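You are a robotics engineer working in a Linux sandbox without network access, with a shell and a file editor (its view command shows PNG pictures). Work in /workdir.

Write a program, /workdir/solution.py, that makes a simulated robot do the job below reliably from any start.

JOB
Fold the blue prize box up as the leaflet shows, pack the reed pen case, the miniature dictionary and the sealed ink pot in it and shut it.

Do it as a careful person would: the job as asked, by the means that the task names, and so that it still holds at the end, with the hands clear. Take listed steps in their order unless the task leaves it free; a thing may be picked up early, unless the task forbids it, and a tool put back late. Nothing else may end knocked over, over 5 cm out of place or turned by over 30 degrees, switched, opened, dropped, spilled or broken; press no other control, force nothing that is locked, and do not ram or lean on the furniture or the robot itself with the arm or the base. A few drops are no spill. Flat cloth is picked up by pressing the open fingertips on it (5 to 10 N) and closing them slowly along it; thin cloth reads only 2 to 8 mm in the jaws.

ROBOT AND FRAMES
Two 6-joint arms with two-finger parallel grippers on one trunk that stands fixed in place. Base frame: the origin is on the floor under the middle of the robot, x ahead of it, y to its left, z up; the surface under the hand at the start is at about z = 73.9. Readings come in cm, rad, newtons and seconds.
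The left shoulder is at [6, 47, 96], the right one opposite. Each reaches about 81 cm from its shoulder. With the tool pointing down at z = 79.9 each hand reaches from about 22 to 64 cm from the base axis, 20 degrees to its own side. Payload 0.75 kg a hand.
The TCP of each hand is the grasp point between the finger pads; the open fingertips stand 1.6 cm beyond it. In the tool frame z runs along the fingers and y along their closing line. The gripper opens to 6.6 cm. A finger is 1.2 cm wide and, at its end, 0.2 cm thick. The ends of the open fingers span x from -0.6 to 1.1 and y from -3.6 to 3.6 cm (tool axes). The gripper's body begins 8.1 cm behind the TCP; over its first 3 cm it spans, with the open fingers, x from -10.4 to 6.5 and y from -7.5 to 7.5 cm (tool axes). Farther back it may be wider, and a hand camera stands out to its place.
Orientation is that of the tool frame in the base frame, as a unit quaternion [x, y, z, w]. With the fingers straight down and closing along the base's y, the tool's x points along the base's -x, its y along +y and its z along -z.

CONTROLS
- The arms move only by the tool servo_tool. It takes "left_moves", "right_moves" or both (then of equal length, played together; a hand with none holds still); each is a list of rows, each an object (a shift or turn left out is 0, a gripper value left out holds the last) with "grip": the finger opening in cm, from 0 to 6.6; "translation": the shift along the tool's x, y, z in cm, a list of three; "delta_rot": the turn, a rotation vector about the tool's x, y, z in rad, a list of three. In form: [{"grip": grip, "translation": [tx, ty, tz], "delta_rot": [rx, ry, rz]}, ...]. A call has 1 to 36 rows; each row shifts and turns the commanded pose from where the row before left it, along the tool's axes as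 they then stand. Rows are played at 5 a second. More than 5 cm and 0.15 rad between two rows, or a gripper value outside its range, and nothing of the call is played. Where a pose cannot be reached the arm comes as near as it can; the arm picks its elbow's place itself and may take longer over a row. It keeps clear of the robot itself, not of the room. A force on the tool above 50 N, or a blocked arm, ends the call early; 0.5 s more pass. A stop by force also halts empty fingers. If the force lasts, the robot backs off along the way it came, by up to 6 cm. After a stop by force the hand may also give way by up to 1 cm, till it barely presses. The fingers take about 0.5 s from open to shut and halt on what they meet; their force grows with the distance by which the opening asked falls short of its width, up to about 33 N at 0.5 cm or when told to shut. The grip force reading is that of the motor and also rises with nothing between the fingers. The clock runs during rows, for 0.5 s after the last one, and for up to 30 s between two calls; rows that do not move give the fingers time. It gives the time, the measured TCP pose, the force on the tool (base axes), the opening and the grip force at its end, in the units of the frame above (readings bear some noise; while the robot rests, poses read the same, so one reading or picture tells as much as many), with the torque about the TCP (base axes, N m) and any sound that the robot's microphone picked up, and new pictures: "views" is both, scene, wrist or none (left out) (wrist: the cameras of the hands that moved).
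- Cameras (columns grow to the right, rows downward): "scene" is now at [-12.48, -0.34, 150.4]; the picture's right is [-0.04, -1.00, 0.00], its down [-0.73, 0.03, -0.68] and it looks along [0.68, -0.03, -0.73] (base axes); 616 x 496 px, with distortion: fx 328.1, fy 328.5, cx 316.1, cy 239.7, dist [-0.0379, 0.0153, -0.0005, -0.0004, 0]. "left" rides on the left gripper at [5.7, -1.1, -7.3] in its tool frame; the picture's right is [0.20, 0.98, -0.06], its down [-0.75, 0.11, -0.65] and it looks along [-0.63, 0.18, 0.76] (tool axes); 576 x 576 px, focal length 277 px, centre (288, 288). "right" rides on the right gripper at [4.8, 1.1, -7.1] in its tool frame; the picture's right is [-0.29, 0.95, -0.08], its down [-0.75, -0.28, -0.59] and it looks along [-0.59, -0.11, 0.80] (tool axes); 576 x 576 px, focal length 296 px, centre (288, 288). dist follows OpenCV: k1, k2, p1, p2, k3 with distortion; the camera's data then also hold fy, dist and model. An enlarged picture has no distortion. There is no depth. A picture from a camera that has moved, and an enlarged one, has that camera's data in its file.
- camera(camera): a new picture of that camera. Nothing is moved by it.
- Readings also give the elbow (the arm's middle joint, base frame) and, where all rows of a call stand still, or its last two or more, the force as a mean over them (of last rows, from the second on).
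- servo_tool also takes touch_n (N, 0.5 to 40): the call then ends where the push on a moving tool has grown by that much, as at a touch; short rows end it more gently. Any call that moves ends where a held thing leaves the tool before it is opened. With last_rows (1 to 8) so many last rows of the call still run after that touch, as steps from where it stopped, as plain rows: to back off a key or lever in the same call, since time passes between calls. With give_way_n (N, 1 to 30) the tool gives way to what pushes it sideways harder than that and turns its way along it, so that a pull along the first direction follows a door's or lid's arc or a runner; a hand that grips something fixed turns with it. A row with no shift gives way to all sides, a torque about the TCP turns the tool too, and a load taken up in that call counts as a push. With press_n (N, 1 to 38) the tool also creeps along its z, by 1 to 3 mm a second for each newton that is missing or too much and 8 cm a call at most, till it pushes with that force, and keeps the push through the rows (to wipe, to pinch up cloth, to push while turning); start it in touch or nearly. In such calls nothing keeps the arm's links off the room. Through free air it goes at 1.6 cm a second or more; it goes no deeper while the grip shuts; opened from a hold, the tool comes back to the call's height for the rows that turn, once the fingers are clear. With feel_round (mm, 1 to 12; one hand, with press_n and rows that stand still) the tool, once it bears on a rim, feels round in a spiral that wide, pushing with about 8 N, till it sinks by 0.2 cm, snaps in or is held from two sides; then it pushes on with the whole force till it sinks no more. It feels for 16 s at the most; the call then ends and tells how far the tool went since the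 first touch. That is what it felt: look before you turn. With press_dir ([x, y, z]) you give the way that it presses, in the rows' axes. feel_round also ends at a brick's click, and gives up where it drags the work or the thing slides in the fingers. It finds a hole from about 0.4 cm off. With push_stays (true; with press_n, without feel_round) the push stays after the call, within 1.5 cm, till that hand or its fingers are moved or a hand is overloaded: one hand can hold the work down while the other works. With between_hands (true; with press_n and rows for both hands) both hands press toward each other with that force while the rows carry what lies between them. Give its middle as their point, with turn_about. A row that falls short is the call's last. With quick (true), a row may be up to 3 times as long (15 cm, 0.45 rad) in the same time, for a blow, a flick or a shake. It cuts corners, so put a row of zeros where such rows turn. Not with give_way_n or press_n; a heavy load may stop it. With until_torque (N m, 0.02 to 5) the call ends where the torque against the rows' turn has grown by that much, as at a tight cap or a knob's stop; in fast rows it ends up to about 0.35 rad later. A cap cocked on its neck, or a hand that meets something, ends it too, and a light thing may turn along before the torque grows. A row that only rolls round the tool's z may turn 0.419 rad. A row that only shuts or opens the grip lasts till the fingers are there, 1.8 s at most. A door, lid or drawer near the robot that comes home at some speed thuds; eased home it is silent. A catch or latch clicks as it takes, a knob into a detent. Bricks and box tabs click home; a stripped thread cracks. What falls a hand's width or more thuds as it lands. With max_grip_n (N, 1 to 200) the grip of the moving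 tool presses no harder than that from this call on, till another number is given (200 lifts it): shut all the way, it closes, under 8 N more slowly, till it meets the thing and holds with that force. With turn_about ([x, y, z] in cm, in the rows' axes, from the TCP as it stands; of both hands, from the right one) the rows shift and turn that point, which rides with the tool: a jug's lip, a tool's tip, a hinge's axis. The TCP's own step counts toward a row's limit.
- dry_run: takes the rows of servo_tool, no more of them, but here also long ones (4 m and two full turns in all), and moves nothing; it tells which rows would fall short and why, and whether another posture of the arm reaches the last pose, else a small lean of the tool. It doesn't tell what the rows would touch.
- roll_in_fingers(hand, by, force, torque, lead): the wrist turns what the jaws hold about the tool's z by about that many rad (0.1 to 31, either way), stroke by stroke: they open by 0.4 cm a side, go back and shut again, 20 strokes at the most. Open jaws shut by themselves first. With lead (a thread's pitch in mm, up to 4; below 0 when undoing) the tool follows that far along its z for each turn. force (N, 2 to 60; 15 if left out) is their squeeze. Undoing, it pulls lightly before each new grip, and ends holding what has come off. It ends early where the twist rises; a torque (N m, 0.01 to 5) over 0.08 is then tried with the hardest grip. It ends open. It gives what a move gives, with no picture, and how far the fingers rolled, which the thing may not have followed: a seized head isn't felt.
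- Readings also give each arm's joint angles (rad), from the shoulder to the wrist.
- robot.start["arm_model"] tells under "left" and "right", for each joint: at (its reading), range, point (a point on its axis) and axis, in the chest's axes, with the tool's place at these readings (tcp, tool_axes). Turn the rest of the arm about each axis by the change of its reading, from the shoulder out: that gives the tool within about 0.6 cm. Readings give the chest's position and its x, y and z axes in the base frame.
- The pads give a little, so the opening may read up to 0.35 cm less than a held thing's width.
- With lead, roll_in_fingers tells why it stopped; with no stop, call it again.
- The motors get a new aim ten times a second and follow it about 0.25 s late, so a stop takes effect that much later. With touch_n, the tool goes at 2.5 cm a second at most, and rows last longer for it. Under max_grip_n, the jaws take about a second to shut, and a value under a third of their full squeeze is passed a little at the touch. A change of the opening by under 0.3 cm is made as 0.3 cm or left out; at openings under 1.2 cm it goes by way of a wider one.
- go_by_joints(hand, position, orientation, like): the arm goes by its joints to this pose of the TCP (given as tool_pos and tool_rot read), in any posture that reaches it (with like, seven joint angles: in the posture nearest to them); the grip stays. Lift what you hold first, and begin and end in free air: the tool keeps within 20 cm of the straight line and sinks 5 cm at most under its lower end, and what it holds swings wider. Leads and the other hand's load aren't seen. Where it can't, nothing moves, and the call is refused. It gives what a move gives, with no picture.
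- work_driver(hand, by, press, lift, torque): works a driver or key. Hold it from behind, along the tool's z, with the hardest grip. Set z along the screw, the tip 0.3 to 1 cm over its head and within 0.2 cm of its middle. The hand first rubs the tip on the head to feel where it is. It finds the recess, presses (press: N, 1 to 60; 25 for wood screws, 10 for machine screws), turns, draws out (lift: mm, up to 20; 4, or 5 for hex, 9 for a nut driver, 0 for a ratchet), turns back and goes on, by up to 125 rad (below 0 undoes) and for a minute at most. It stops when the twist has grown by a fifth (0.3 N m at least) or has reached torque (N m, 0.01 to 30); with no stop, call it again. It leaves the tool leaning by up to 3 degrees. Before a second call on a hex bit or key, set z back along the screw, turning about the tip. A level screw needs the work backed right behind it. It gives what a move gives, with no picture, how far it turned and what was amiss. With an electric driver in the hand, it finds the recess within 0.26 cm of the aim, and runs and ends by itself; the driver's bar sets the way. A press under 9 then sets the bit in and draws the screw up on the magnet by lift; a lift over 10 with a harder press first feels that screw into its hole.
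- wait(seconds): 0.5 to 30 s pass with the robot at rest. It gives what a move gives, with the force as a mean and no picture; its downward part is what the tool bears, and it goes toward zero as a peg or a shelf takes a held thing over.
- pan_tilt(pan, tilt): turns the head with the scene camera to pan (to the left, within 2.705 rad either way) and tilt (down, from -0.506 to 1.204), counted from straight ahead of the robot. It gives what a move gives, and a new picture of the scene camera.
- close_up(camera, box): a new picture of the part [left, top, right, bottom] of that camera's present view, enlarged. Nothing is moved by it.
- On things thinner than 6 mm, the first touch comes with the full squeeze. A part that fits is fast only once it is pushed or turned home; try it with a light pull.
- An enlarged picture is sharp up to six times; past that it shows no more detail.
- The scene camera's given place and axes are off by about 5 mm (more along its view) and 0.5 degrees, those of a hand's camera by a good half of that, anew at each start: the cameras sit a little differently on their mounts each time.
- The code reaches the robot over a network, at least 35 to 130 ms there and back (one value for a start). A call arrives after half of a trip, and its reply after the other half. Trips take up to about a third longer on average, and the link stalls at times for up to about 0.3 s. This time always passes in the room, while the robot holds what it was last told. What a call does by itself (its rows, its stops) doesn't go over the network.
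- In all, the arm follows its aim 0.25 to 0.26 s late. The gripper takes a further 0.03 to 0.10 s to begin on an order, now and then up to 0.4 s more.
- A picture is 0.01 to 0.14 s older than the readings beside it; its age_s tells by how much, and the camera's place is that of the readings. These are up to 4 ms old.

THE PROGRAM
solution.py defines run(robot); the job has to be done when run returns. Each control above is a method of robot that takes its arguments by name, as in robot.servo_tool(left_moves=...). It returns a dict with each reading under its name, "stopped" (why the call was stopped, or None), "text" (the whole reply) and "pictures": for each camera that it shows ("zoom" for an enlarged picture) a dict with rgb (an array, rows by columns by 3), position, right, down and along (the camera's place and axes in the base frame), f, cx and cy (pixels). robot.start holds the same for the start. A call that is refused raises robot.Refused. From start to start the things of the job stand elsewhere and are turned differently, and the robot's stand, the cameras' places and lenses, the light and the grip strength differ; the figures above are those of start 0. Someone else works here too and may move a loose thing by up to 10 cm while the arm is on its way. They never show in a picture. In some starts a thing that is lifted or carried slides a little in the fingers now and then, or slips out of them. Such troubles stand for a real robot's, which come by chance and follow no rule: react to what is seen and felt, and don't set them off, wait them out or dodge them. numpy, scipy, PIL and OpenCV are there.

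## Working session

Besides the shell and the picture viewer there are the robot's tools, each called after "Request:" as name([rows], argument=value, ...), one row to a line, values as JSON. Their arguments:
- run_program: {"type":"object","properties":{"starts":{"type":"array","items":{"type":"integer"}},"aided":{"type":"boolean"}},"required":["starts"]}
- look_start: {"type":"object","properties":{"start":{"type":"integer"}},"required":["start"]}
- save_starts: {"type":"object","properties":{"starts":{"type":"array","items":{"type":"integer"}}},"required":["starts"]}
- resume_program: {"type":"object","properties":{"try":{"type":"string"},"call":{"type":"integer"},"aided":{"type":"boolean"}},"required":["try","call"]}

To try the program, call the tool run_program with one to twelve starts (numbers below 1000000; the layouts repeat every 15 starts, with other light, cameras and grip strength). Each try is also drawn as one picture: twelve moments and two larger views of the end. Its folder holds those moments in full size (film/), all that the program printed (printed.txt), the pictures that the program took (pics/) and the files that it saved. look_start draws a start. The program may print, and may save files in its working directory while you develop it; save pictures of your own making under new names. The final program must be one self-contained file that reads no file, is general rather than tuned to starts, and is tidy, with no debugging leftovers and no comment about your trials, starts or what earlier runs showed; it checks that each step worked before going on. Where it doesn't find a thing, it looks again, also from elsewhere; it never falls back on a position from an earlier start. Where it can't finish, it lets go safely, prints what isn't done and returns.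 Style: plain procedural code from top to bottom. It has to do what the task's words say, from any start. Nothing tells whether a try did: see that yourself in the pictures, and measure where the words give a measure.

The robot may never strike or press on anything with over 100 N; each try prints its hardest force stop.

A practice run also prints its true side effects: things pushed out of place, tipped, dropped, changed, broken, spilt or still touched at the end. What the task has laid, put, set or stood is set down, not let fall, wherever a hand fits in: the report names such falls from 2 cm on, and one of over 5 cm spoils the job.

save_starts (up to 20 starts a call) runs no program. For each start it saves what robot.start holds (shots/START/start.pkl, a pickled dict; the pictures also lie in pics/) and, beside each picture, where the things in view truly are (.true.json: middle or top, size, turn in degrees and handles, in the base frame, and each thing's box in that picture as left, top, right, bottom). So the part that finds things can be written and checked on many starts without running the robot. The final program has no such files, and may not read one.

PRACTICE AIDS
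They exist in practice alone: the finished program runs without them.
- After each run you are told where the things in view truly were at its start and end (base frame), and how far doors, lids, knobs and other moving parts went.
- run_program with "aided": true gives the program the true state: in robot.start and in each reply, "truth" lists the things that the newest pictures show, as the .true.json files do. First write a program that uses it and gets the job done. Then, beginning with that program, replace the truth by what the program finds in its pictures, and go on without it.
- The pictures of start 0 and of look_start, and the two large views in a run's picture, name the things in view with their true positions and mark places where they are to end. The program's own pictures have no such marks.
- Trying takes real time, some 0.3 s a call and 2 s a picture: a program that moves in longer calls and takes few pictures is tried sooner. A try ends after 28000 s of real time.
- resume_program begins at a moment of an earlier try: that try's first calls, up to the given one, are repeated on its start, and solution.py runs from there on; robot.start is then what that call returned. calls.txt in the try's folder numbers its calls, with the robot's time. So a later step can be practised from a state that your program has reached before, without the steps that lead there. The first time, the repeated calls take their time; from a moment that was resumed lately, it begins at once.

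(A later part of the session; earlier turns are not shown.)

```bash
cd /workdir && ls && ls dev && wc -l dev/*.py && cat dev/mk.py
```

```text
__pycache__
dev
dev_bak1
pics
runs
shots
solution.py
start0
view
base0.py
build.sh
cal.pkl
cal1.py
cal2.py
calib.py
ctl.py
dbg.py
e1.py
e10.py
e11.py
e12.py
e13.py
e14.py
e15.py
e16.py
e2.py
e3.py
e4.py
e5.py
e6.py
e7.py
e8.py
e9.py
e_cal.py
fake.py
fing.py
fold.py
geo1.py
geo2.py
kin.py
mk.py
model.py
model_old.py
see.py
sheet.py
t.py
things.py
ti.py
tl.py
tv.py
    42 dev/base0.py
    27 dev/cal1.py
    20 dev/cal2.py
   134 dev/calib.py
   153 dev/ctl.py
   102 dev/dbg.py
    10 dev/e1.py
     3 dev/e10.py
     9 dev/e11.py
     7 dev/e12.py
    40 dev/e13.py
    41 dev/e14.py
    37 dev/e15.py
    12 dev/e16.py
    23 dev/e2.py
    13 dev/e3.py
    10 dev/e4.py
    12 dev/e5.py
    22 dev/e6.py
    26 dev/e7.py
    16 dev/e8.py
     9 dev/e9.py
    21 dev/e_cal.py
    22 dev/fake.py
    42 dev/fing.py
   240 dev/fold.py
    31 dev/geo1.py
    17 dev/geo2.py
    84 dev/kin.py
     9 dev/mk.py
   162 dev/model.py
    93 dev/model_old.py
   258 dev/see.py
    12 dev/sheet.py
    13 dev/t.py
    93 dev/things.py
    23 dev/ti.py
    31 dev/tl.py
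    12 dev/tv.py
  1931 total
import sys,base64,re,os
# mk.py exp.py [ckpt.pkl]
os.chdir('/workdir/dev')
parts=[f for f in ['model.py','kin.py','see.py','ctl.py','calib.py','things.py','fold.py','steps.py'] if os.path.exists(f)]
if sys.argv[1]!='final': parts+=['dbg.py',sys.argv[1]]
s=''.join(open(f).read() for f in parts)
s=re.sub(r'(?m)^from (model|kin|see|ctl|calib|things|fold|steps|dbg) import \*\n','',s)
if len(sys.argv)>2: s+='\nBLOB=%r\n'%base64.b64encode(open('/workdir/'+sys.argv[2],'rb').read())
compile(s,'s','exec'); open('../solution.py','w').write(s)
```

```bash
cd /workdir && cat dev/model.py dev/kin.py
```

```text
import re

import cv2
import numpy as np
from scipy.ndimage import binary_opening
from scipy.optimize import least_squares
from scipy.spatial.transform import Rotation as Rot

X, Y, Z = np.eye(3)


# ---------------------------------------------------------------- poses

def rotm(w):
    return cv2.Rodrigues(np.asarray(w, float))[0]


def rotv(R):
    return Rot.from_matrix(R).as_rotvec()


def rz(a):
    c, s = np.cos(a), np.sin(a)
    return np.array([[c, -s, 0], [s, c, 0], [0, 0, 1.]])


def ry(a):
    c, s = np.cos(a), np.sin(a)
    return np.array([[c, 0, s], [0, 1., 0], [-s, 0, c]])


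def pose(R=None, p=(0, 0, 0)):
    T = np.eye(4)
    T[:3, 3] = p
    if R is not None:
        T[:3, :3] = R
    return T


def inv(T):
    return pose(T[:3, :3].T, -T[:3, :3].T @ T[:3, 3])


def apply(T, P):
    return np.asarray(P, float) @ T[:3, :3].T + T[:3, 3]


def nudge(x):
    return pose(rotm(x[3:6]), x[:3])


def gap(A, B):
    return np.r_[A[:3, 3] - B[:3, 3], rotv(A[:3, :3] @ B[:3, :3].T)]


def unit(v):
    return v / (np.linalg.norm(v, axis=-1, keepdims=True) + 1e-12)


def yaw_of(T):
    return np.degrees(np.arctan2(T[1, 0], T[0, 0]))


def sin(deg):
    return np.sin(np.radians(deg))


def cos(deg):
    return np.cos(np.radians(deg))


# ---------------------------------------------------------------- the box
# Box frame: origin in the middle of the floor's card, x to the far side, y to the lid, z up.

HALF = 0.15


def mirrored(half):
    return half + [(-u, v) for u, v in half[::-1]]


def make_panels():
    """name: (parent, point of the crease, direction of the crease, outline on the flat blank)"""
    panels = {
        'floor': (None, None, None, mirrored([(8.65, -6.65), (8.65, 6.65)])),
        'front': ('floor', (0, -6.65), (-1, 0), mirrored([(8.79, -10.97), (8.79, -6.65)])),
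        'top': ('front', (0, -10.97), (-1, 0), mirrored([(8.39, -11.64), (8.39, -10.97)])),
        'inner': ('top', (0, -11.64), (-1, 0), mirrored([(8.07, -15.76), (8.39, -11.64)])),
        'back': ('floor', (0, 6.65), (1, 0), mirrored([(8.66, 6.65), (8.66, 10.95)])),
        'lid': ('back', (0, 10.95), (1, 0), mirrored([(8.3, 10.95), (8.3, 23.25)])),
        'flap': ('lid', (0, 23.25), (1, 0), mirrored([(7.77, 23.25), (6.56, 26.78)]))}
    for s, side in ((1, 'far'), (-1, 'near')):
        for name, parent, point, axis, outline in (
                (side, 'floor', (s * 8.65, 0), (0, -s), [(8.65, -6.33), (12.97, -6.33), (12.97, 6.33), (8.65, 6.33)]),
                (side + '_fe', side, (0, -6.33), (-1, 0),
                 [(9.0, -11.92), (11.78, -11.92), (12.78, -9.93), (12.78, -6.33), (9.0, -6.33)]),
                (side + '_be', side, (0, 6.33), (1, 0),
                 [(9.0, 6.33), (12.78, 6.33), (12.78, 9.37), (11.78, 11.37), (9.0, 11.37)]),
                (side + '_wing', 'lid', (s * 8.22, 0), (0, -s),
                 [(8.22, 11.6), (9.0, 11.8), (9.72, 12.35), (10.7, 13.52), (11.72, 15.45), (11.72, 21.27), (8.22, 22.66)])):
            panels[name] = (parent, point, axis, [(s * u, v) for u, v in outline][::s])
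    return panels


PANELS = make_panels()
NAMES = list(PANELS)
HINGES = NAMES[1:]


def prism(outline, low, high):
    """Planes (n, d) with n.p + d <= 0 inside; the two faces come first."""
    a = np.array(outline, float)
    e = np.roll(a, -1, 0) - a
    n = unit(np.c_[e[:, 1], -e[:, 0]])
    planes = np.r_[[[0, 0, 1, -high], [0, 0, -1, low]], np.c_[n, 0 * a[:, 0], -(n * a).sum(1)]]
    return np.r_[planes, np.repeat(planes[-1:], 10 - len(planes), 0)]


SOLIDS = np.array([prism(PANELS[n][3], -HALF, HALF) for n in NAMES])


def make_rims(step=0.4):
    """Points along the panels' borders on both faces (panel, place, direction), and which planes of SOLIDS are blue."""
    rows, blue = [], np.ones(SOLIDS.shape[:2], bool)
    for i, name in enumerate(NAMES):
        outline = np.c_[PANELS[name][3], np.zeros(len(PANELS[name][3]))]
        for j, (a, b) in enumerate(zip(outline, np.roll(outline, -1, 0))):
            count, d = int(np.linalg.norm(b - a) / step), unit(b - a)
            blue[i, j + 2] = (SOLIDS @ np.r_[(a + b) / 2 + 0.1 * np.cross(d, Z), 1] <= 0).all(1).any()
            for t in (np.arange(count) + .5) / max(count, 1):
                p = a + t * (b - a)
                tab = 0.41 * (name == 'inner' and p[1] < -15 and 3.05 < abs(p[0]) < 6.45)
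                rows += [np.r_[i, p + [0, -tab, z], d] for z in (HALF, -HALF)]
    rows = np.array(rows)
    return rows[:, 0].astype(int), rows[:, 1:4], rows[:, 4:], blue


RIM_PANEL, RIM_POINT, RIM_ALONG, BLUE = make_rims()


def hangs_on(name, hinge):
    return name is not None and (name == hinge or hangs_on(PANELS[name][0], hinge))


CARRIED = {h: np.array([hangs_on(n, h) for n in NAMES]) for h in NAMES}


def frames(angles):
    """Each panel's move from the flat blank, for crease angles in degrees."""
    F = {'floor': np.eye(4)}
    for name in HINGES:
        parent, point, axis, _ = PANELS[name]
        R, p = rotm(np.radians(angles.get(name, 0)) * np.array([*axis, 0.])), np.array([*point, 0.])
        F[name] = F[parent] @ pose(R, p - R @ p)
    return F


def corners(B, angles, names=NAMES):
    F = frames(angles)
    return np.concatenate([apply(B @ F[n], np.c_[PANELS[n][3], np.zeros(len(PANELS[n][3]))]) for n in names])


from model import *
# ---------------------------------------------------------------- the arms

SIDE = {'left': 1, 'right': -1}
LOW = np.array([-3.054, -1.815, 0.035, -3.054, -1.833, -3.054])
HIGH = np.array([3.054, 1.222, 3.107, 3.054, 2.199, 3.054])
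LINKS = np.array([[0, 0, 0], [5.96, 0, 30], [0, 0, 20], [0, 0, 10], [0, 0, 10.47], [0, 0, 9.5]])
WEIGHTS = np.array([0, 0.078, 0.032, 0.04, 0.04, 0.03])
STIFFNESS = np.array([190, 265, 227, 78, 37, 10.4])
TIP = pose(None, [0.3, 0, 1.78])


def shoulder(h):
    return np.array([6., 47 * SIDE[h], 96])


def chain(h, q):
    """The tool's pose, the joints' axes and points, and gravity's torque on each joint."""
    R, p, axes, points = np.eye(3), shoulder(h), [], []
    for j in range(6):
        pitch = j in (1, 2, 4)
        axes.append(R[:, 1 if pitch else 2])
        points.append(p)
        R = R @ (ry(q[j]) if pitch else rz(q[j]))
        p = p + R @ LINKS[j]
    axes, points = np.array(axes), np.array(points)
    middles = (points + np.r_[points[1:], [p]]) / 2
    levers = np.array([WEIGHTS[j:] @ (middles[j:] - points[j]) for j in range(6)])
    return pose(R, p), axes, points, axes[:, 1] * levers[:, 0] - axes[:, 0] * levers[:, 1]


def fk(h, q):
    return chain(h, q)[0]


def spare(h, tip):
    """How much farther out the wrist could go for this pose of the fingertips."""
    w = apply(tip, [-0.3, 0, -21.75]) - shoulder(h)
    farthest = 30.1 + np.sqrt(max(900 - (w[2] - 5.4) ** 2, 0)) if w[2] < 5.4 else np.sqrt(60.3 ** 2 - w[2] ** 2)
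    return farthest - 0.4 - np.hypot(*w[:2])


def ik(h, T, like=None):
    upper, kink = np.hypot(5.96, 30), np.arctan2(5.96, 30)
    w = apply(T, [0, 0, -19.97]) - shoulder(h)
    bend = np.arccos(np.clip((w @ w - upper ** 2 - 900) / (60 * upper), -1, 1))
    waist = np.arctan2(w[1], w[0])
    lift = np.arctan2(np.hypot(*w[:2]), w[2]) - np.arctan2(30 * np.sin(bend), upper + 30 * np.cos(bend)) - kink
    M = (rz(waist) @ ry(lift + bend + kink)).T @ T[:3, :3]
    q = np.array([waist, lift, bend + kink, np.arctan2(M[1, 2], M[0, 2]), np.arccos(np.clip(M[2, 2], -1, 1)),
                  np.arctan2(M[2, 1], -M[2, 0])])
    if like is None:
        return q
    ways = [like + (v - like + np.pi) % (2 * np.pi) - np.pi for v in (q, q * [1, 1, 1, 1, -1, 1] + [0, 0, 0, np.pi, 0, np.pi])]
    return min(ways, key=lambda v: abs(v - like).sum())


def joints(reply, h):
    s = -SIDE[h]
    return np.array(reply[h + '_joint angles'])[[0, 1, 3, 4, 5, 6]] * [s, 1, 1, s, 1, s]


def read_tool(reply, h):
    return pose(Rot.from_quat(reply[h + '_tool_rot']).as_matrix(), reply[h + '_tool_pos'])


def joint_errors(h, q, errors):
    """errors: six zero offsets, then the sag of shoulder, elbow and wrist under load, then the last joint's play."""
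    load = chain(h, q)[3]
    return errors[:6] + load * errors[[6, 6, 7, 8, 8, 8]] + np.r_[np.zeros(5), errors[9] * np.tanh(10 * fk(h, q)[2, 1])]


def true_tool(reply, h, errors):
    q = joints(reply, h)
    T = fk(h, q + joint_errors(h, q, errors))
    T[:3, 3] += np.array(reply[h + '_tool_pos']) - fk(h, q)[:3, 3]
    return T


def aim(heading, lean, roll=0):
    """Fingers leaning from straight down toward a heading; at roll 0 they close level, the camera underneath."""
    return rz(np.radians(heading)) @ ry(np.radians(180 - lean)) @ rz(np.radians(roll))
```

```bash
cd /workdir && cat dev/see.py
```

```text
from kin import *
# ---------------------------------------------------------------- pictures

def cam_pose(pic):
    R = np.stack([pic['right'], pic['down'], pic['along']], 1)
    return pose(Rot.from_matrix(R).as_matrix(), pic['position'])


def project(pic, Q):
    depth = np.maximum(Q[..., 2], 0.1)
    x, y = Q[..., 0] / depth, Q[..., 1] / depth
    if pic.get('dist') is not None:
        k1, k2, p1, p2, k3 = pic['dist']
        r = x * x + y * y
        g = 1 + r * (k1 + r * (k2 + r * k3))
        x, y = x * g + 2 * p1 * x * y + p2 * (r + 2 * x * x), y * g + p1 * (r + 2 * y * y) + 2 * p2 * x * y
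    return np.stack([pic['cx'] + pic['f'] * x - .5, pic['cy'] + pic.get('fy', pic['f']) * y - .5], -1)


def rays(pic, uv):
    """Rays of a picture without distortion, scaled to depth 1."""
    return np.concatenate([(uv + .5 - [pic['cx'], pic['cy']]) / pic['f'], np.ones_like(uv[..., :1])], -1)


def on_level(pic, uv, z):
    ray = rays(pic, uv) @ pic['pose'][:3, :3].T
    return pic['pose'][:3, 3] + ray * (z - pic['pose'][2, 3]) / ray[..., 2:]


def sample(image, uv):
    return cv2.remap(image, uv[..., 0].astype('f4'), uv[..., 1].astype('f4'), cv2.INTER_LINEAR,
                     borderMode=cv2.BORDER_REPLICATE)


def in_view(pic, uv, margin=3):
    return (uv > margin).all(-1) & (uv < np.array(pic['rgb'].shape[1::-1]) - 1 - margin).all(-1)


def edge_normals(pic, Q, along):
    uv = project(pic, Q)
    t = unit(project(pic, Q + 0.01 * along) - uv)
    return uv, np.stack([t[:, 1], -t[:, 0]], 1)


def pixel_slopes(pic, Q, normal):
    uv = project(pic, Q)
    return np.stack([((project(pic, Q + 1e-3 * e) - uv) * normal).sum(1) * 1e3 for e in np.eye(3)], 1)


def placed(planes, T):
    n = planes[..., :3] @ T[:3, :3].T
    return np.concatenate([n, (planes[..., 3] - n @ T[:3, 3])[..., None]], -1)


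def cast(solids, ray):
    """First hit of rays from the origin on convex solids: depth, solid (-1 for none), plane."""
    solids = solids.astype('f4')
    slope = (solids[..., :3].reshape(-1, 3) @ ray.T.astype('f4')).reshape(*solids.shape[:2], -1) + 1e-9
    t = -solids[..., 3:] / slope
    enter = np.where(slope < 0, t, -1e9)
    near = enter.max(1)
    near[(near > np.where(slope > 0, t, 1e9).min(1)) | (near < 0)] = 1e9
    first, k = near.argmin(0), np.arange(len(ray))
    depth = near[first, k]
    return depth, np.where(depth < 1e8, first, -1), enter[first, :, k].argmax(1)


def blue_ratio(rgb):
    return (rgb[..., 2] - rgb[..., 0]) / (rgb[..., 2] + rgb[..., 0] + 12)


def prepare(pic, card=None):
    """Adds how much each pixel looks like the blue card; card is the card's blue ratio in this camera."""
    pic['soft'] = cv2.GaussianBlur(pic['rgb'].astype('f4'), (0, 0), 0.7)
    ratio = blue_ratio(pic['soft'])
    if card is None:
        bluish = ratio[ratio > 0.12]
        card = np.percentile(bluish, 70) if len(bluish) > 100 else 0.35
    pic['card'] = card
    pic['blue'] = np.clip((ratio / card - 0.3) / 0.45, 0, 1) * (pic['soft'][..., 2] > 0.9 * pic['soft'][..., 1])
    pic['linear'] = pic['soft'][..., 2] - 0.6 * pic['soft'][..., 0]
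    return pic


def box_solids(T, angles):
    return np.array([placed(s, T @ f) for s, f in zip(SOLIDS, frames(angles).values())])


def box_edges(pic, T, angles, hidden):
    """Edges that part blue from not blue, for a box at T in the camera's frame."""
    solids = np.array([*box_solids(T, angles), *hidden])
    G = np.array([T @ f for f in frames(angles).values()])[RIM_PANEL]
    Q = np.einsum('nij,nj->ni', G[:, :3, :3], RIM_POINT) + G[:, :3, 3]
    uv, normal = edge_normals(pic, Q, np.einsum('nij,nj->ni', G[:, :3, :3], RIM_ALONG))
    k = np.flatnonzero(in_view(pic, uv) & (Q[:, 2] > 2))
    k = k[cast(solids, Q[k] / Q[k, 2:])[0] > Q[k, 2] - 0.03]
    sides = []
    for s in (-1.2, 1.2):
        _, solid, plane = cast(solids, Q[k] / Q[k, 2:] + np.c_[s * normal[k] / pic['f'], np.zeros(len(k))])
        sides.append(np.where(solid >= len(NAMES), 9, (solid >= 0) & BLUE[solid % len(NAMES), plane]))
    sign = sides[0] - sides[1]
    return k[abs(sign) == 1], sign[abs(sign) == 1]


def peak(strength, offsets):
    """Sub-pixel place and height of the highest point of each row."""
    k, i = np.clip(strength.argmax(1), 3, strength.shape[1] - 4), np.arange(len(strength))
    near = np.stack([strength[i, k + j] for j in range(-3, 4)], 1)
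    w = np.maximum(near - 0.3 * near.max(1, keepdims=True), 1e-9)
    return offsets[k] + (offsets[1] - offsets[0]) * (w @ np.arange(-3, 4)) / w.sum(1), near.max(1)


def robust_step(J, e, scale, prior, pull):
    x = np.zeros(J.shape[1])
    for _ in range(8):
        w = 1 / (1 + ((e - J @ x) / scale) ** 2) / (3 * scale) ** 2
        info = (J.T * w) @ J
        x = np.linalg.solve(info + prior, (J.T * w) @ e + prior @ pull)
    return x, info


def fit_box(pic, T, angles, loose, hinges=(), hidden=(), reaches=(12, 8, 5, 3, 2)):
    """Fits the box's pose in the camera (loose: its six spreads) and some crease angles to the card's edges."""
    angles = dict(angles)
    prior = np.diag(1 / np.r_[loose, [0.3] * len(hinges)] ** 2)
    total = np.zeros(len(prior))
    for reach in reaches:
        k, sign = box_edges(pic, T, angles, hidden)
        if len(k) < 8:
            return dict(T=T, angles=angles, count=0, share=0, info=0 * prior)
        F = frames(angles)
        G = np.array(list(F.values()))[RIM_PANEL[k]]
        P = np.einsum('nij,nj->ni', G[:, :3, :3], RIM_POINT[k]) + G[:, :3, 3]
        uv, normal = edge_normals(pic, apply(T, P), np.einsum('nij,nj->ni', G[:, :3, :3], RIM_ALONG[k]) @ T[:3, :3].T)
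        normal *= sign[:, None]
        s = np.arange(-reach - 2.5, reach + 2.6, 0.5)
        line = uv[:, None] + s[:, None] * normal[:, None]
        blue, linear = sample(pic['blue'], line), sample(pic['linear'], line)
        s = s[2:-2]
        e, strength = peak((blue[:, :-4] - blue[:, 4:]) * (1 - 0.3 * (s / s[-1]) ** 2), s)
        e = peak((linear[:, :-4] - linear[:, 4:]) * (abs(s - e[:, None]) < 2.6), s)[0]
        ok = strength > 0.35
        g = pixel_slopes(pic, apply(T, P), normal) @ T[:3, :3]
        J = [g, np.cross(P, g)]
        for h in hinges:
            axis, point = F[h][:3, :2] @ PANELS[h][2], apply(F[h], [*PANELS[h][1], 0])
            J.append((CARRIED[h][RIM_PANEL[k]] * (np.cross(axis, P - point) * g).sum(1))[:, None])
        J = np.hstack(J)
        x, info = robust_step(J[ok], e[ok], reach / 5, prior, -total)
        total += x
        T = T @ nudge(x)
        for h, a in zip(hinges, x[6:]):
            angles[h] = angles.get(h, 0) + np.degrees(a)
    good = ok & (abs(e - J @ x) < 1.2)
    return dict(T=T, angles=angles, count=good.sum(), share=good.mean(), info=info, k=k, good=good, e=e - J @ x, g=g, ok=ok)


def pixel_grid(pic, stride, around=None):
    """Pixels at a stride, all over the picture or round some points of the camera's frame."""
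    low, high = np.zeros(2), np.array(pic['rgb'].shape[1::-1]) - 1
    if around is not None:
        uv = np.clip(project(pic, around), low, high)
        low, high = uv.min(0), uv.max(0)
    return np.stack(np.meshgrid(*(np.arange(a, b + 1, stride) for a, b in zip(low, high))), -1)


def search_pose(pic, B, angles, hidden, turns):
    """The box slid and turned on the table to where its blue covers the picture's best."""
    view, uv = inv(pic['pose']), pixel_grid(pic, 4)
    ray = rays(pic, uv).reshape(-1, 3)
    blue = (sample(cv2.blur(pic['blue'], (3, 3)), uv) - 0.5) * (cast(np.array(hidden), ray)[1] < 0).reshape(uv.shape[:2])
    middle, best = project(pic, (view @ B)[:3, 3]), (-np.inf, B)
    for turn in turns:
        turned = B @ pose(rz(np.radians(turn)))
        _, solid, plane = cast(box_solids(view @ turned, angles), ray)
        shape = ((solid >= 0) & BLUE[solid, plane]).reshape(blue.shape)
        score = cv2.matchTemplate(np.pad(blue, 40).astype('f4'), shape.astype('f4'), cv2.TM_CCORR)
        _, top, _, shift = cv2.minMaxLoc(score)
        if top > best[0]:
            best = (top, pose(turned[:3, :3], on_level(pic, middle + 4 * (np.array(shift) - 40), B[2, 3])))
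    return best[1]


def search_angle(pic, T, angles, hidden, hinge, low, high):
    """The crease's angle at which the box's blue covers the picture's best."""
    moving = CARRIED[hinge]
    tries = [{**angles, hinge: a} for a in np.arange(low, high + 1, 2.)]
    names = [n for n, m in zip(NAMES, moving) if m]
    uv = pixel_grid(pic, 2.5, np.concatenate([corners(T, a, names) for a in tries[::3] + tries[-1:]]))
    ray, blue = rays(pic, uv).reshape(-1, 3), sample(pic['blue'], uv).ravel() - 0.6
    behind, solid, plane = cast(box_solids(T, angles)[~moving], ray)
    rest = (solid >= 0) & BLUE[~moving][solid, plane]
    blue *= cast(np.array(hidden), ray)[1] < 0
    scores = []
    for a in tries:
        depth, solid, plane = cast(box_solids(T, a)[moving], ray)
        scores.append(blue @ np.where(depth < behind, BLUE[moving][solid, plane], rest) - 0.05 * abs(a[hinge] - angles.get(hinge, 0)))
    return tries[np.argmax(scores)]


def finger_rims(width):
    """Points and directions along the outline of both fingers as the hand's camera sees them, in the tool frame."""
    P, D = [], []
    y = width / 2 + 0.015
    for s in (-1, 1):
        for d in np.linspace(0.3, 3.8, 14):
            for start, way in (([-0.175, s * y, 1.78], [-0.353, s * 0.096, -1]), ([0.79, s * (y + 0.26), 1.78], [0.207, s * 0.422, -1])):
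                P.append(np.array(start) + d * np.array(way))
                D.append(way)
        P += [[x, s * y, 1.78] for x in np.linspace(-0.02, 0.64, 8)]
        D += [X] * 8
    return np.array(P), np.array(D)


def fit_fingers(pics, M, width):
    """The tool's true pose in its camera (M as given), from the open fingers in some pictures."""
    P, D = finger_rims(width)
    pic = pics[0]
    uv, normal = edge_normals(pic, apply(M, P), D @ M[:3, :3].T)
    a = np.arange(-0.9, 0.91, 0.06)
    grid = np.stack(np.meshgrid(a, a, a[::2]), -1).reshape(-1, 1, 3)
    uv = project(pic, apply(M, P) + grid)
    score = sum(np.minimum(np.linalg.norm(sample(p['soft'], uv + 2 * normal) - sample(p['soft'], uv - 2 * normal), axis=-1), 50).sum(1)
                for p in pics[:3])
    total = np.r_[grid[score.argmax(), 0] @ M[:3, :3], 0, 0, 0]
    prior = np.diag(1 / np.array([0.3] * 3 + [0.005] * 3) ** 2)
    for reach in (4, 2, 2):
        N = M @ nudge(total)
        uv, normal = edge_normals(pic, apply(N, P), D @ N[:3, :3].T)
        s = np.arange(-reach - 2.5, reach + 2.6, 0.5)
        lines = [sample(p['soft'], uv[:, None] + s[:, None] * normal[:, None]) for p in pics]
        e = peak(sum(np.linalg.norm(v[:, 4:] - v[:, :-4], axis=-1) for v in lines), s[2:-2])[0]
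        g = pixel_slopes(pic, apply(N, P), normal) @ N[:3, :3]
        x, info = robust_step(np.c_[g, np.cross(P, g)], e, reach / 5, prior, -total)
        total += x
    return M @ nudge(total), info + prior


def hull(points):
    """Planes of a solid given as two rings of four corners."""
    p = np.array(points, float)
    planes = []
    for a, b, c in ((0, 1, 2), (4, 5, 6), (0, 1, 5), (1, 2, 6), (2, 3, 7), (3, 0, 4)):
        n = unit(np.cross(p[b] - p[a], p[c] - p[a]))
        n *= np.sign(n @ (p[a] - p.mean(0)))
        planes.append(np.r_[n, -(p @ n).max()])
    return np.array(planes + planes[-1:] * 4)


def ring(x0, x1, y0, y1, z):
    return [(x0, y0, z), (x1, y0, z), (x1, y1, z), (x0, y1, z)]


def finger_solids(width):
    y = width / 2
    return [hull(ring(-0.4, 1.0, s * (y - 0.2), s * (y + 0.45), 2) + ring(-2.9, 3.3, s * (y + 0.3), s * (y + 3.3), -5.5)) for s in (-1, 1)]
```

```bash
cd /workdir && cat dev/ctl.py dev/calib.py
```

```text
from see import *
# ---------------------------------------------------------------- moving

S = {}
ARM = {}


def begin(robot):
    S.update(robot=robot, reply=robot.start, scene=np.eye(4), card={}, angles={})
    S['lens'] = {k: v for k, v in robot.start['pictures']['scene'].items() if k != 'rgb'}
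    for h in SIDE:
        T = read_tool(robot.start, h)
        ARM[h] = dict(errors=np.zeros(10), command=T, goal=T @ TIP, q=joints(robot.start, h), way=np.zeros(6, int),
                      trim=np.zeros(6), grip=robot.start[h + '_width'], views=[], run=np.zeros(6), push=np.zeros(3),
                      lag=np.radians([[0] * 6, [0.17, 0.5, 0.6, 0.17, 0.1, 0.2], [-0.17, -1.3, -0.2, -0.17, -0.3, -0.2]]),
                      mount=inv(T) @ cam_pose(robot.start['pictures'][h]))


def tip_of(h):
    return true_tool(S['reply'], h, ARM[h]['errors']) @ TIP


def width_of(h):
    return S['reply'][h + '_width']


def lag_scale(h, q):
    return np.array([1, np.clip(chain(h, q)[3][1] / 6.5, 0.3, 1.4), 1, 1, 1, 1])


def reachable(h, tip, margin=0.):
    """The same pose, drawn toward the shoulder as far as the arm needs."""
    inward = unit((shoulder(h) - apply(tip, [-0.3, 0, -21.75])) * [1, 1, 0])
    return pose(None, inward * max(0, margin - spare(h, tip))) @ tip


def key(tip, grip=None, push=(0, 0, 0)):
    """A waypoint: the fingertips' pose, the opening, and the force they are to exert there."""
    return tip, grip, np.array(push, float)


def command_for(h, goal, grip, push):
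    """The command for a true pose of the fingertips; it leads each joint by what its friction holds back."""
    arm = ARM[h]
    q = ik(h, reachable(h, goal) @ inv(TIP), arm['q'] + arm['errors'][:6])
    _, axes, points, _ = chain(h, q)
    q += np.cross(axes, goal[:3, 3] - points) @ push / 100 / STIFFNESS - joint_errors(h, q, arm['errors'])
    way = np.where(abs(q - arm['q']) > 3e-4, np.sign(q - arm['q']), arm['way']).astype(int)
    arm['trim'] *= (way == arm['way']) * np.exp(-abs(q - arm['q']) / 0.1)
    arm['run'] = np.where(way == arm['way'], arm['run'], 0) + abs(q - arm['q'])
    arm.update(q=q, way=way, goal=goal, grip=grip, push=push)
    lead = arm['lag'][way, range(6)] * lag_scale(h, q) + arm['trim']
    return fk(h, np.clip(q + lead, LOW + 0.005, HIGH - 0.005)), grip


def between(A, B, t):
    return pose(A[:3, :3] @ rotm(t * rotv(A[:3, :3].T @ B[:3, :3])), A[:3, 3] + t * (B[:3, 3] - A[:3, 3]))


def shares(spans, step, turn):
    count = max(max(1, np.ceil(np.linalg.norm(d[:3]) / step), np.ceil(np.linalg.norm(d[3:]) / turn)) for d in spans)
    return np.arange(1, count + 1) / count


def row_to(h, T, grip):
    step = inv(ARM[h]['command']) @ T
    ARM[h]['command'] = T
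    return {'translation': step[:3, 3].tolist(), 'delta_rot': rotv(step[:3, :3]).tolist(), 'grip': float(grip)}


def send(commands, **options):
    """Plays commands; card that gives way between the jaws reads as a lost hold, which is no reason to stop."""
    moments = list(zip(*commands.values()))
    while moments:
        rows, played = {h: [] for h in commands}, []
        for i, moment in enumerate(moments):
            parts = shares([gap(T, ARM[h]['command']) for h, (T, _) in zip(rows, moment)], 4.9, 0.147)
            if len(played) + len(parts) > 36:
                break
            played += [i + (t == 1) for t in parts]
            for h, (T, grip) in zip(rows, moment):
                start = ARM[h]['command']
                rows[h] += [row_to(h, between(start, T, t), grip) for t in parts]
        S['reply'] = reply = S['robot'].servo_tool(**{h + '_moves': r for h, r in rows.items()}, **options)
        done = played[-1]
        if reply['stopped'] or 'out of reach' in reply['text']:
            harmless = 'held thing' in reply['text'] and not any(ARM[h].get('load') for h in rows)
            for h in SIDE:
                ARM[h]['command'] = read_tool(reply, h)
                if h not in rows or not harmless:
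                    ARM[h].update(goal=tip_of(h), q=joints(reply, h), way=np.zeros(6, int), trim=np.zeros(6), push=np.zeros(3))
            if not harmless:
                return False
            row = re.search(r'row (\d+)', reply['text'])
            done = max(1, played[min(int(row[1]), len(played)) - 1] - 1) if row else done
        moments = moments[done:]
    return True


def move(paths, step=2.5, turn=0.11, within=None, **options):
    """Moves fingertips through poses or waypoints, both hands in time with each other."""
    rows = {h: [] for h in paths}
    for i in range(max(map(len, paths.values()))):
        legs = {}
        for h, path in paths.items():
            point = path[min(i, len(path) - 1)]
            legs[h] = point if isinstance(point, tuple) else key(point)
        parts = shares([gap(leg[0], ARM[h]['goal']) for h, leg in legs.items()], step, turn)
        for h, (goal, grip, push) in legs.items():
            start, before, grip = ARM[h]['goal'], ARM[h]['push'], ARM[h]['grip'] if grip is None else grip
            rows[h] += [command_for(h, between(start, goal, t), grip, before + t * (push - before)) for t in parts]
    if not send(rows, **options):
        return False
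    return within is None or settle(list(paths), within)


def settle(hands, within):
    """In free air: learns the joints' lag and works the rest of the error off."""
    for attempt in range(4):
        rows = {}
        for h in hands:
            arm = ARM[h]
            error = arm['q'] - joints(S['reply'], h)
            if attempt == 0:
                learn = 0.35 * np.clip(error, -0.01, 0.01) * (arm['run'] > 0.03)
                arm['lag'][arm['way'], range(6)] += learn / lag_scale(h, arm['q'])
                arm['trim'] -= learn
            if np.linalg.norm(gap(arm['goal'], tip_of(h))[:3]) > within:
                off = abs(error) * [50, 50, 35, 15, 20, 4] > 0.4 * within
                way = np.where(off, np.sign(error), arm['way']).astype(int)
                arm['trim'] = np.clip(np.where(way == arm['way'], arm['trim'] + 0.9 * error * off, 0), -0.015, 0.015)
                arm['way'] = way
                rows[h] = [command_for(h, arm['goal'], arm['grip'], arm['push'])]
        if not rows:
            break
        if not send(rows):
            return False
    return True


def insist(h, limit, within=0.15):
    """Against a load: pushes harder, up to a limit, till the fingertips are where they should be."""
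    arm = ARM[h]
    for _ in range(3):
        error = gap(arm['goal'], tip_of(h))[:3]
        if np.linalg.norm(error) < within or np.linalg.norm(arm['push']) > limit - 0.1:
            break
        _, axes, points, _ = chain(h, arm['q'])
        J = np.cross(axes, arm['goal'][:3, 3] - points)
        push = arm['push'] + np.linalg.solve(J.T / STIFFNESS @ J / 100, error)
        move({h: [key(arm['goal'], push=push * min(1, limit / np.linalg.norm(push)))]})


from ctl import *
# ---------------------------------------------------------------- finding the blank, and the hands' true places

def scene_picture(points, margin=6):
    """An enlarged picture of the scene camera that holds these points."""
    uv = project(S['lens'], apply(inv(S['scene'] @ cam_pose(S['lens'])), points))
    middle, half = (uv.min(0) + uv.max(0)) / 2, np.maximum(np.ptp(uv, axis=0) / 2 + margin, [45, 36])
    box = np.clip(np.r_[middle - half, middle + half], 0, [616, 496] * 2)
    pic = S['robot'].close_up(camera='scene', box=[int(v) for v in box])['pictures']['zoom']
    pic['pose'] = S['scene'] @ cam_pose(pic)
    return prepare(pic, S['card'].get('scene'))


def hand_picture(h):
    pic = S['robot'].camera(camera=h)['pictures'][h]
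    pic['pose'] = tip_of(h) @ inv(TIP) @ ARM[h]['mount']
    return prepare(pic, S['card'].get(h))


def arm_solids(h, tool=None, width=None):
    """Rough solids round the fingers, the gripper's body, both its cameras and the arm."""
    tool = tip_of(h) @ inv(TIP) if tool is None else tool
    parts = finger_solids(width_of(h) if width is None else width)
    for x0, x1, y0, y1, z0, z1 in HAND_BLOCKS:
        parts.append(hull(ring(x0, x1, y0, y1, z0) + ring(x0, x1, y0, y1, z1)))
    parts = [placed(p, tool) for p in parts]
    points = chain(h, ik(h, tool))[2]
    for a, b, r in ((points[4], points[2], 4), (points[2], points[1], 6)):
        R = rotm(unit(np.cross(Z, b - a)) * np.arccos(unit(b - a)[2]))
        parts.append(placed(hull(ring(-r, r, -r, r, -3) + ring(-r, r, -r, r, np.linalg.norm(b - a))), pose(R, a)))
    return parts


HAND_BLOCKS = ((-2.9, 3.3, -3.4, 3.4, -4.5, -8.1), (-3.3, 3.3, -7.6, 7.6, -8, -11), (3, 7.5, -3.2, 3.2, -6.4, -9.6),
               (-13.5, -3, -3.2, 3.2, -8.5, -14.5), (-3.3, 3.3, -3.3, 3.3, -11, -22))


def hiding(pic, own=None):
    view = inv(pic['pose'])
    return [placed(p, view) for h in SIDE for p in arm_solids(h)[:2 if h == own else None]]


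def top_view(pic, image, z, xs, ys):
    P = np.stack([*np.meshgrid(xs, ys, indexing='ij'), np.full((len(xs), len(ys)), z)], -1)
    uv = project(pic, apply(inv(pic['pose']), P))
    return sample(image, uv), in_view(pic, uv, 0)


def find_blank(z):
    """The flat blank's pose as the scene camera has it, with the fit behind it."""
    xs, ys = np.arange(10, 80, 0.4), np.arange(-60, 55, 0.4)
    pic = scene_picture([[x, y, z] for x in (22, 72) for y in (-50, 45)])
    blue, seen = top_view(pic, pic['blue'], z, xs, ys)
    blue = ((blue - 0.5) * seen).astype('f4')
    best = (-np.inf, None)
    for yaw in np.radians(np.arange(-180, 180, 3)):
        shape = np.zeros((161, 161), 'u1')
        for name in NAMES:
            cv2.fillPoly(shape, [np.round((np.array(PANELS[name][3]) @ rz(yaw)[:2, :2].T)[:, ::-1] / 0.4 + 80).astype('i4')], 1)
        score = cv2.filter2D(blue, -1, 2. * shape - cv2.dilate(shape, np.ones((13, 13), 'u1')), borderType=cv2.BORDER_CONSTANT)
        i, j = np.unravel_index(score.argmax(), score.shape)
        if score[i, j] > best[0]:
            best = (score[i, j], pose(rz(yaw), [xs[i], ys[j], z]))
    pic = scene_picture(corners(best[1], {}))
    fit = fit_box(pic, inv(pic['pose']) @ best[1], {}, [2, 2, 2, 0.01, 0.01, 0.1], hidden=hiding(pic), reaches=(20, 12, 8, 5, 3, 2, 2))
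    return pic, fit


def rest_pose(h):
    return pose(aim(-25 * SIDE[h], 0), [32, 36 * SIDE[h], 98])


def solve_arms():
    """Fits both arms' errors, their cameras' mounts and the blank's pose to the views taken."""
    spread = np.r_[np.radians([1.6, 0.8, 1, 4, 2.2, 2, 0.03, 0.2, 0.4, 0.3]), [0.3] * 3, [0.005] * 3]
    first = S['box']

    def unpack(x):
        return first @ pose(rz(0.03 * x[3]), 1.5 * x[:3]), {h: x[4 + 16 * i:20 + 16 * i] * spread for i, h in enumerate(SIDE)}

    def misfit(x):
        B, values = unpack(x)
        out = [x[:14], x[20:30]]
        for h, v in values.items():
            out.append(ARM[h]['mount_weight'] @ v[10:])
            for reply, seen, weight in ARM[h]['views']:
                camera = true_tool(reply, h, v[:10]) @ inv(nudge(v[10:])) @ ARM[h]['mount']
                out.append(weight @ gap(inv(camera @ seen) @ B, np.eye(4)))
        return np.concatenate(out)

    result = least_squares(misfit, np.zeros(36), loss='soft_l1', f_scale=3, max_nfev=25, ftol=1e-3)
    S['box'], values = unpack(result.x)
    for h, v in values.items():
        ARM[h].update(errors=v[:10], mount=inv(nudge(v[10:])) @ ARM[h]['mount'])
        ARM[h]['goal'] = fk(h, ARM[h]['q'] + joint_errors(h, ARM[h]['q'], v[:10])) @ TIP
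    return np.sqrt(np.mean(result.fun ** 2))


def view_weight(fit):
    """Square root of a fit's information, with some doubt added about where the camera stood."""
    C = inv(fit['T'])
    lever = np.eye(6)
    lever[:3, 3:] = np.cross(np.eye(3), C[:3, 3])
    doubt = np.linalg.inv(fit['info'] + 1e-3 * np.eye(6)) + lever @ np.diag([0.04] * 3 + [0.0015] * 3) ** 2 @ lever.T
    return np.linalg.cholesky(np.linalg.inv(doubt)).T


def calibrate():
    move({h: [key(rest_pose(h), 6.6)] for h in SIDE}, step=3.5, within=9)
    pic, fit = find_blank(74.1)
    S['card']['scene'] = pic['card']
    B = pic['pose'] @ fit['T']
    S['box'] = B = pose(rz(np.radians(yaw_of(B))), B[:3, 3])
    for h, s in SIDE.items():
        pics = []
        for heading, lean, roll, back, height in ((50, 5, 0, 4, 20), (5, 25, 40, 5, 14), (20, 20, -30, 8, 17), (60, 20, -55, 6, 13),
                                                  (100, 35, -30, 12, 10), (95, 20, 50, 6, 16)):
            R = aim(-s * heading, lean, -s * -roll)
            ahead = unit((R @ ARM[h]['mount'][:3, 2]) * [1, 1, 0])
            move({h: [reachable(h, pose(R, apply(B, [0, 4, height]) - back * ahead), 1.5)] * 2}, step=3.5, within=9)
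            view = hand_picture(h)
            seen = fit_box(view, inv(view['pose']) @ B, {}, [5] * 3 + [0.1] * 3, hidden=hiding(view, h), reaches=(60, 40, 25, 15, 8, 5, 3, 2))
            pics.append(view)
            if seen['count'] > 50 and seen['share'] > 0.5:
                ARM[h]['views'].append(({k: v for k, v in S['reply'].items() if k.startswith(h)}, seen['T'], view_weight(seen)))
        S['card'][h] = np.median([p['card'] for p in pics])
        M, info = fit_fingers(pics, inv(ARM[h]['mount']), width_of(h))
        ARM[h].update(mount=inv(M), mount_weight=np.linalg.cholesky(info).T)
        move({h: [rest_pose(h)]}, step=3.5, within=9)
    print('calibration misfit', solve_arms())
    pic, fit = find_blank(S['box'][2, 3])
    S['scene'] = S['box'] @ inv(fit['T']) @ inv(cam_pose(pic))
```

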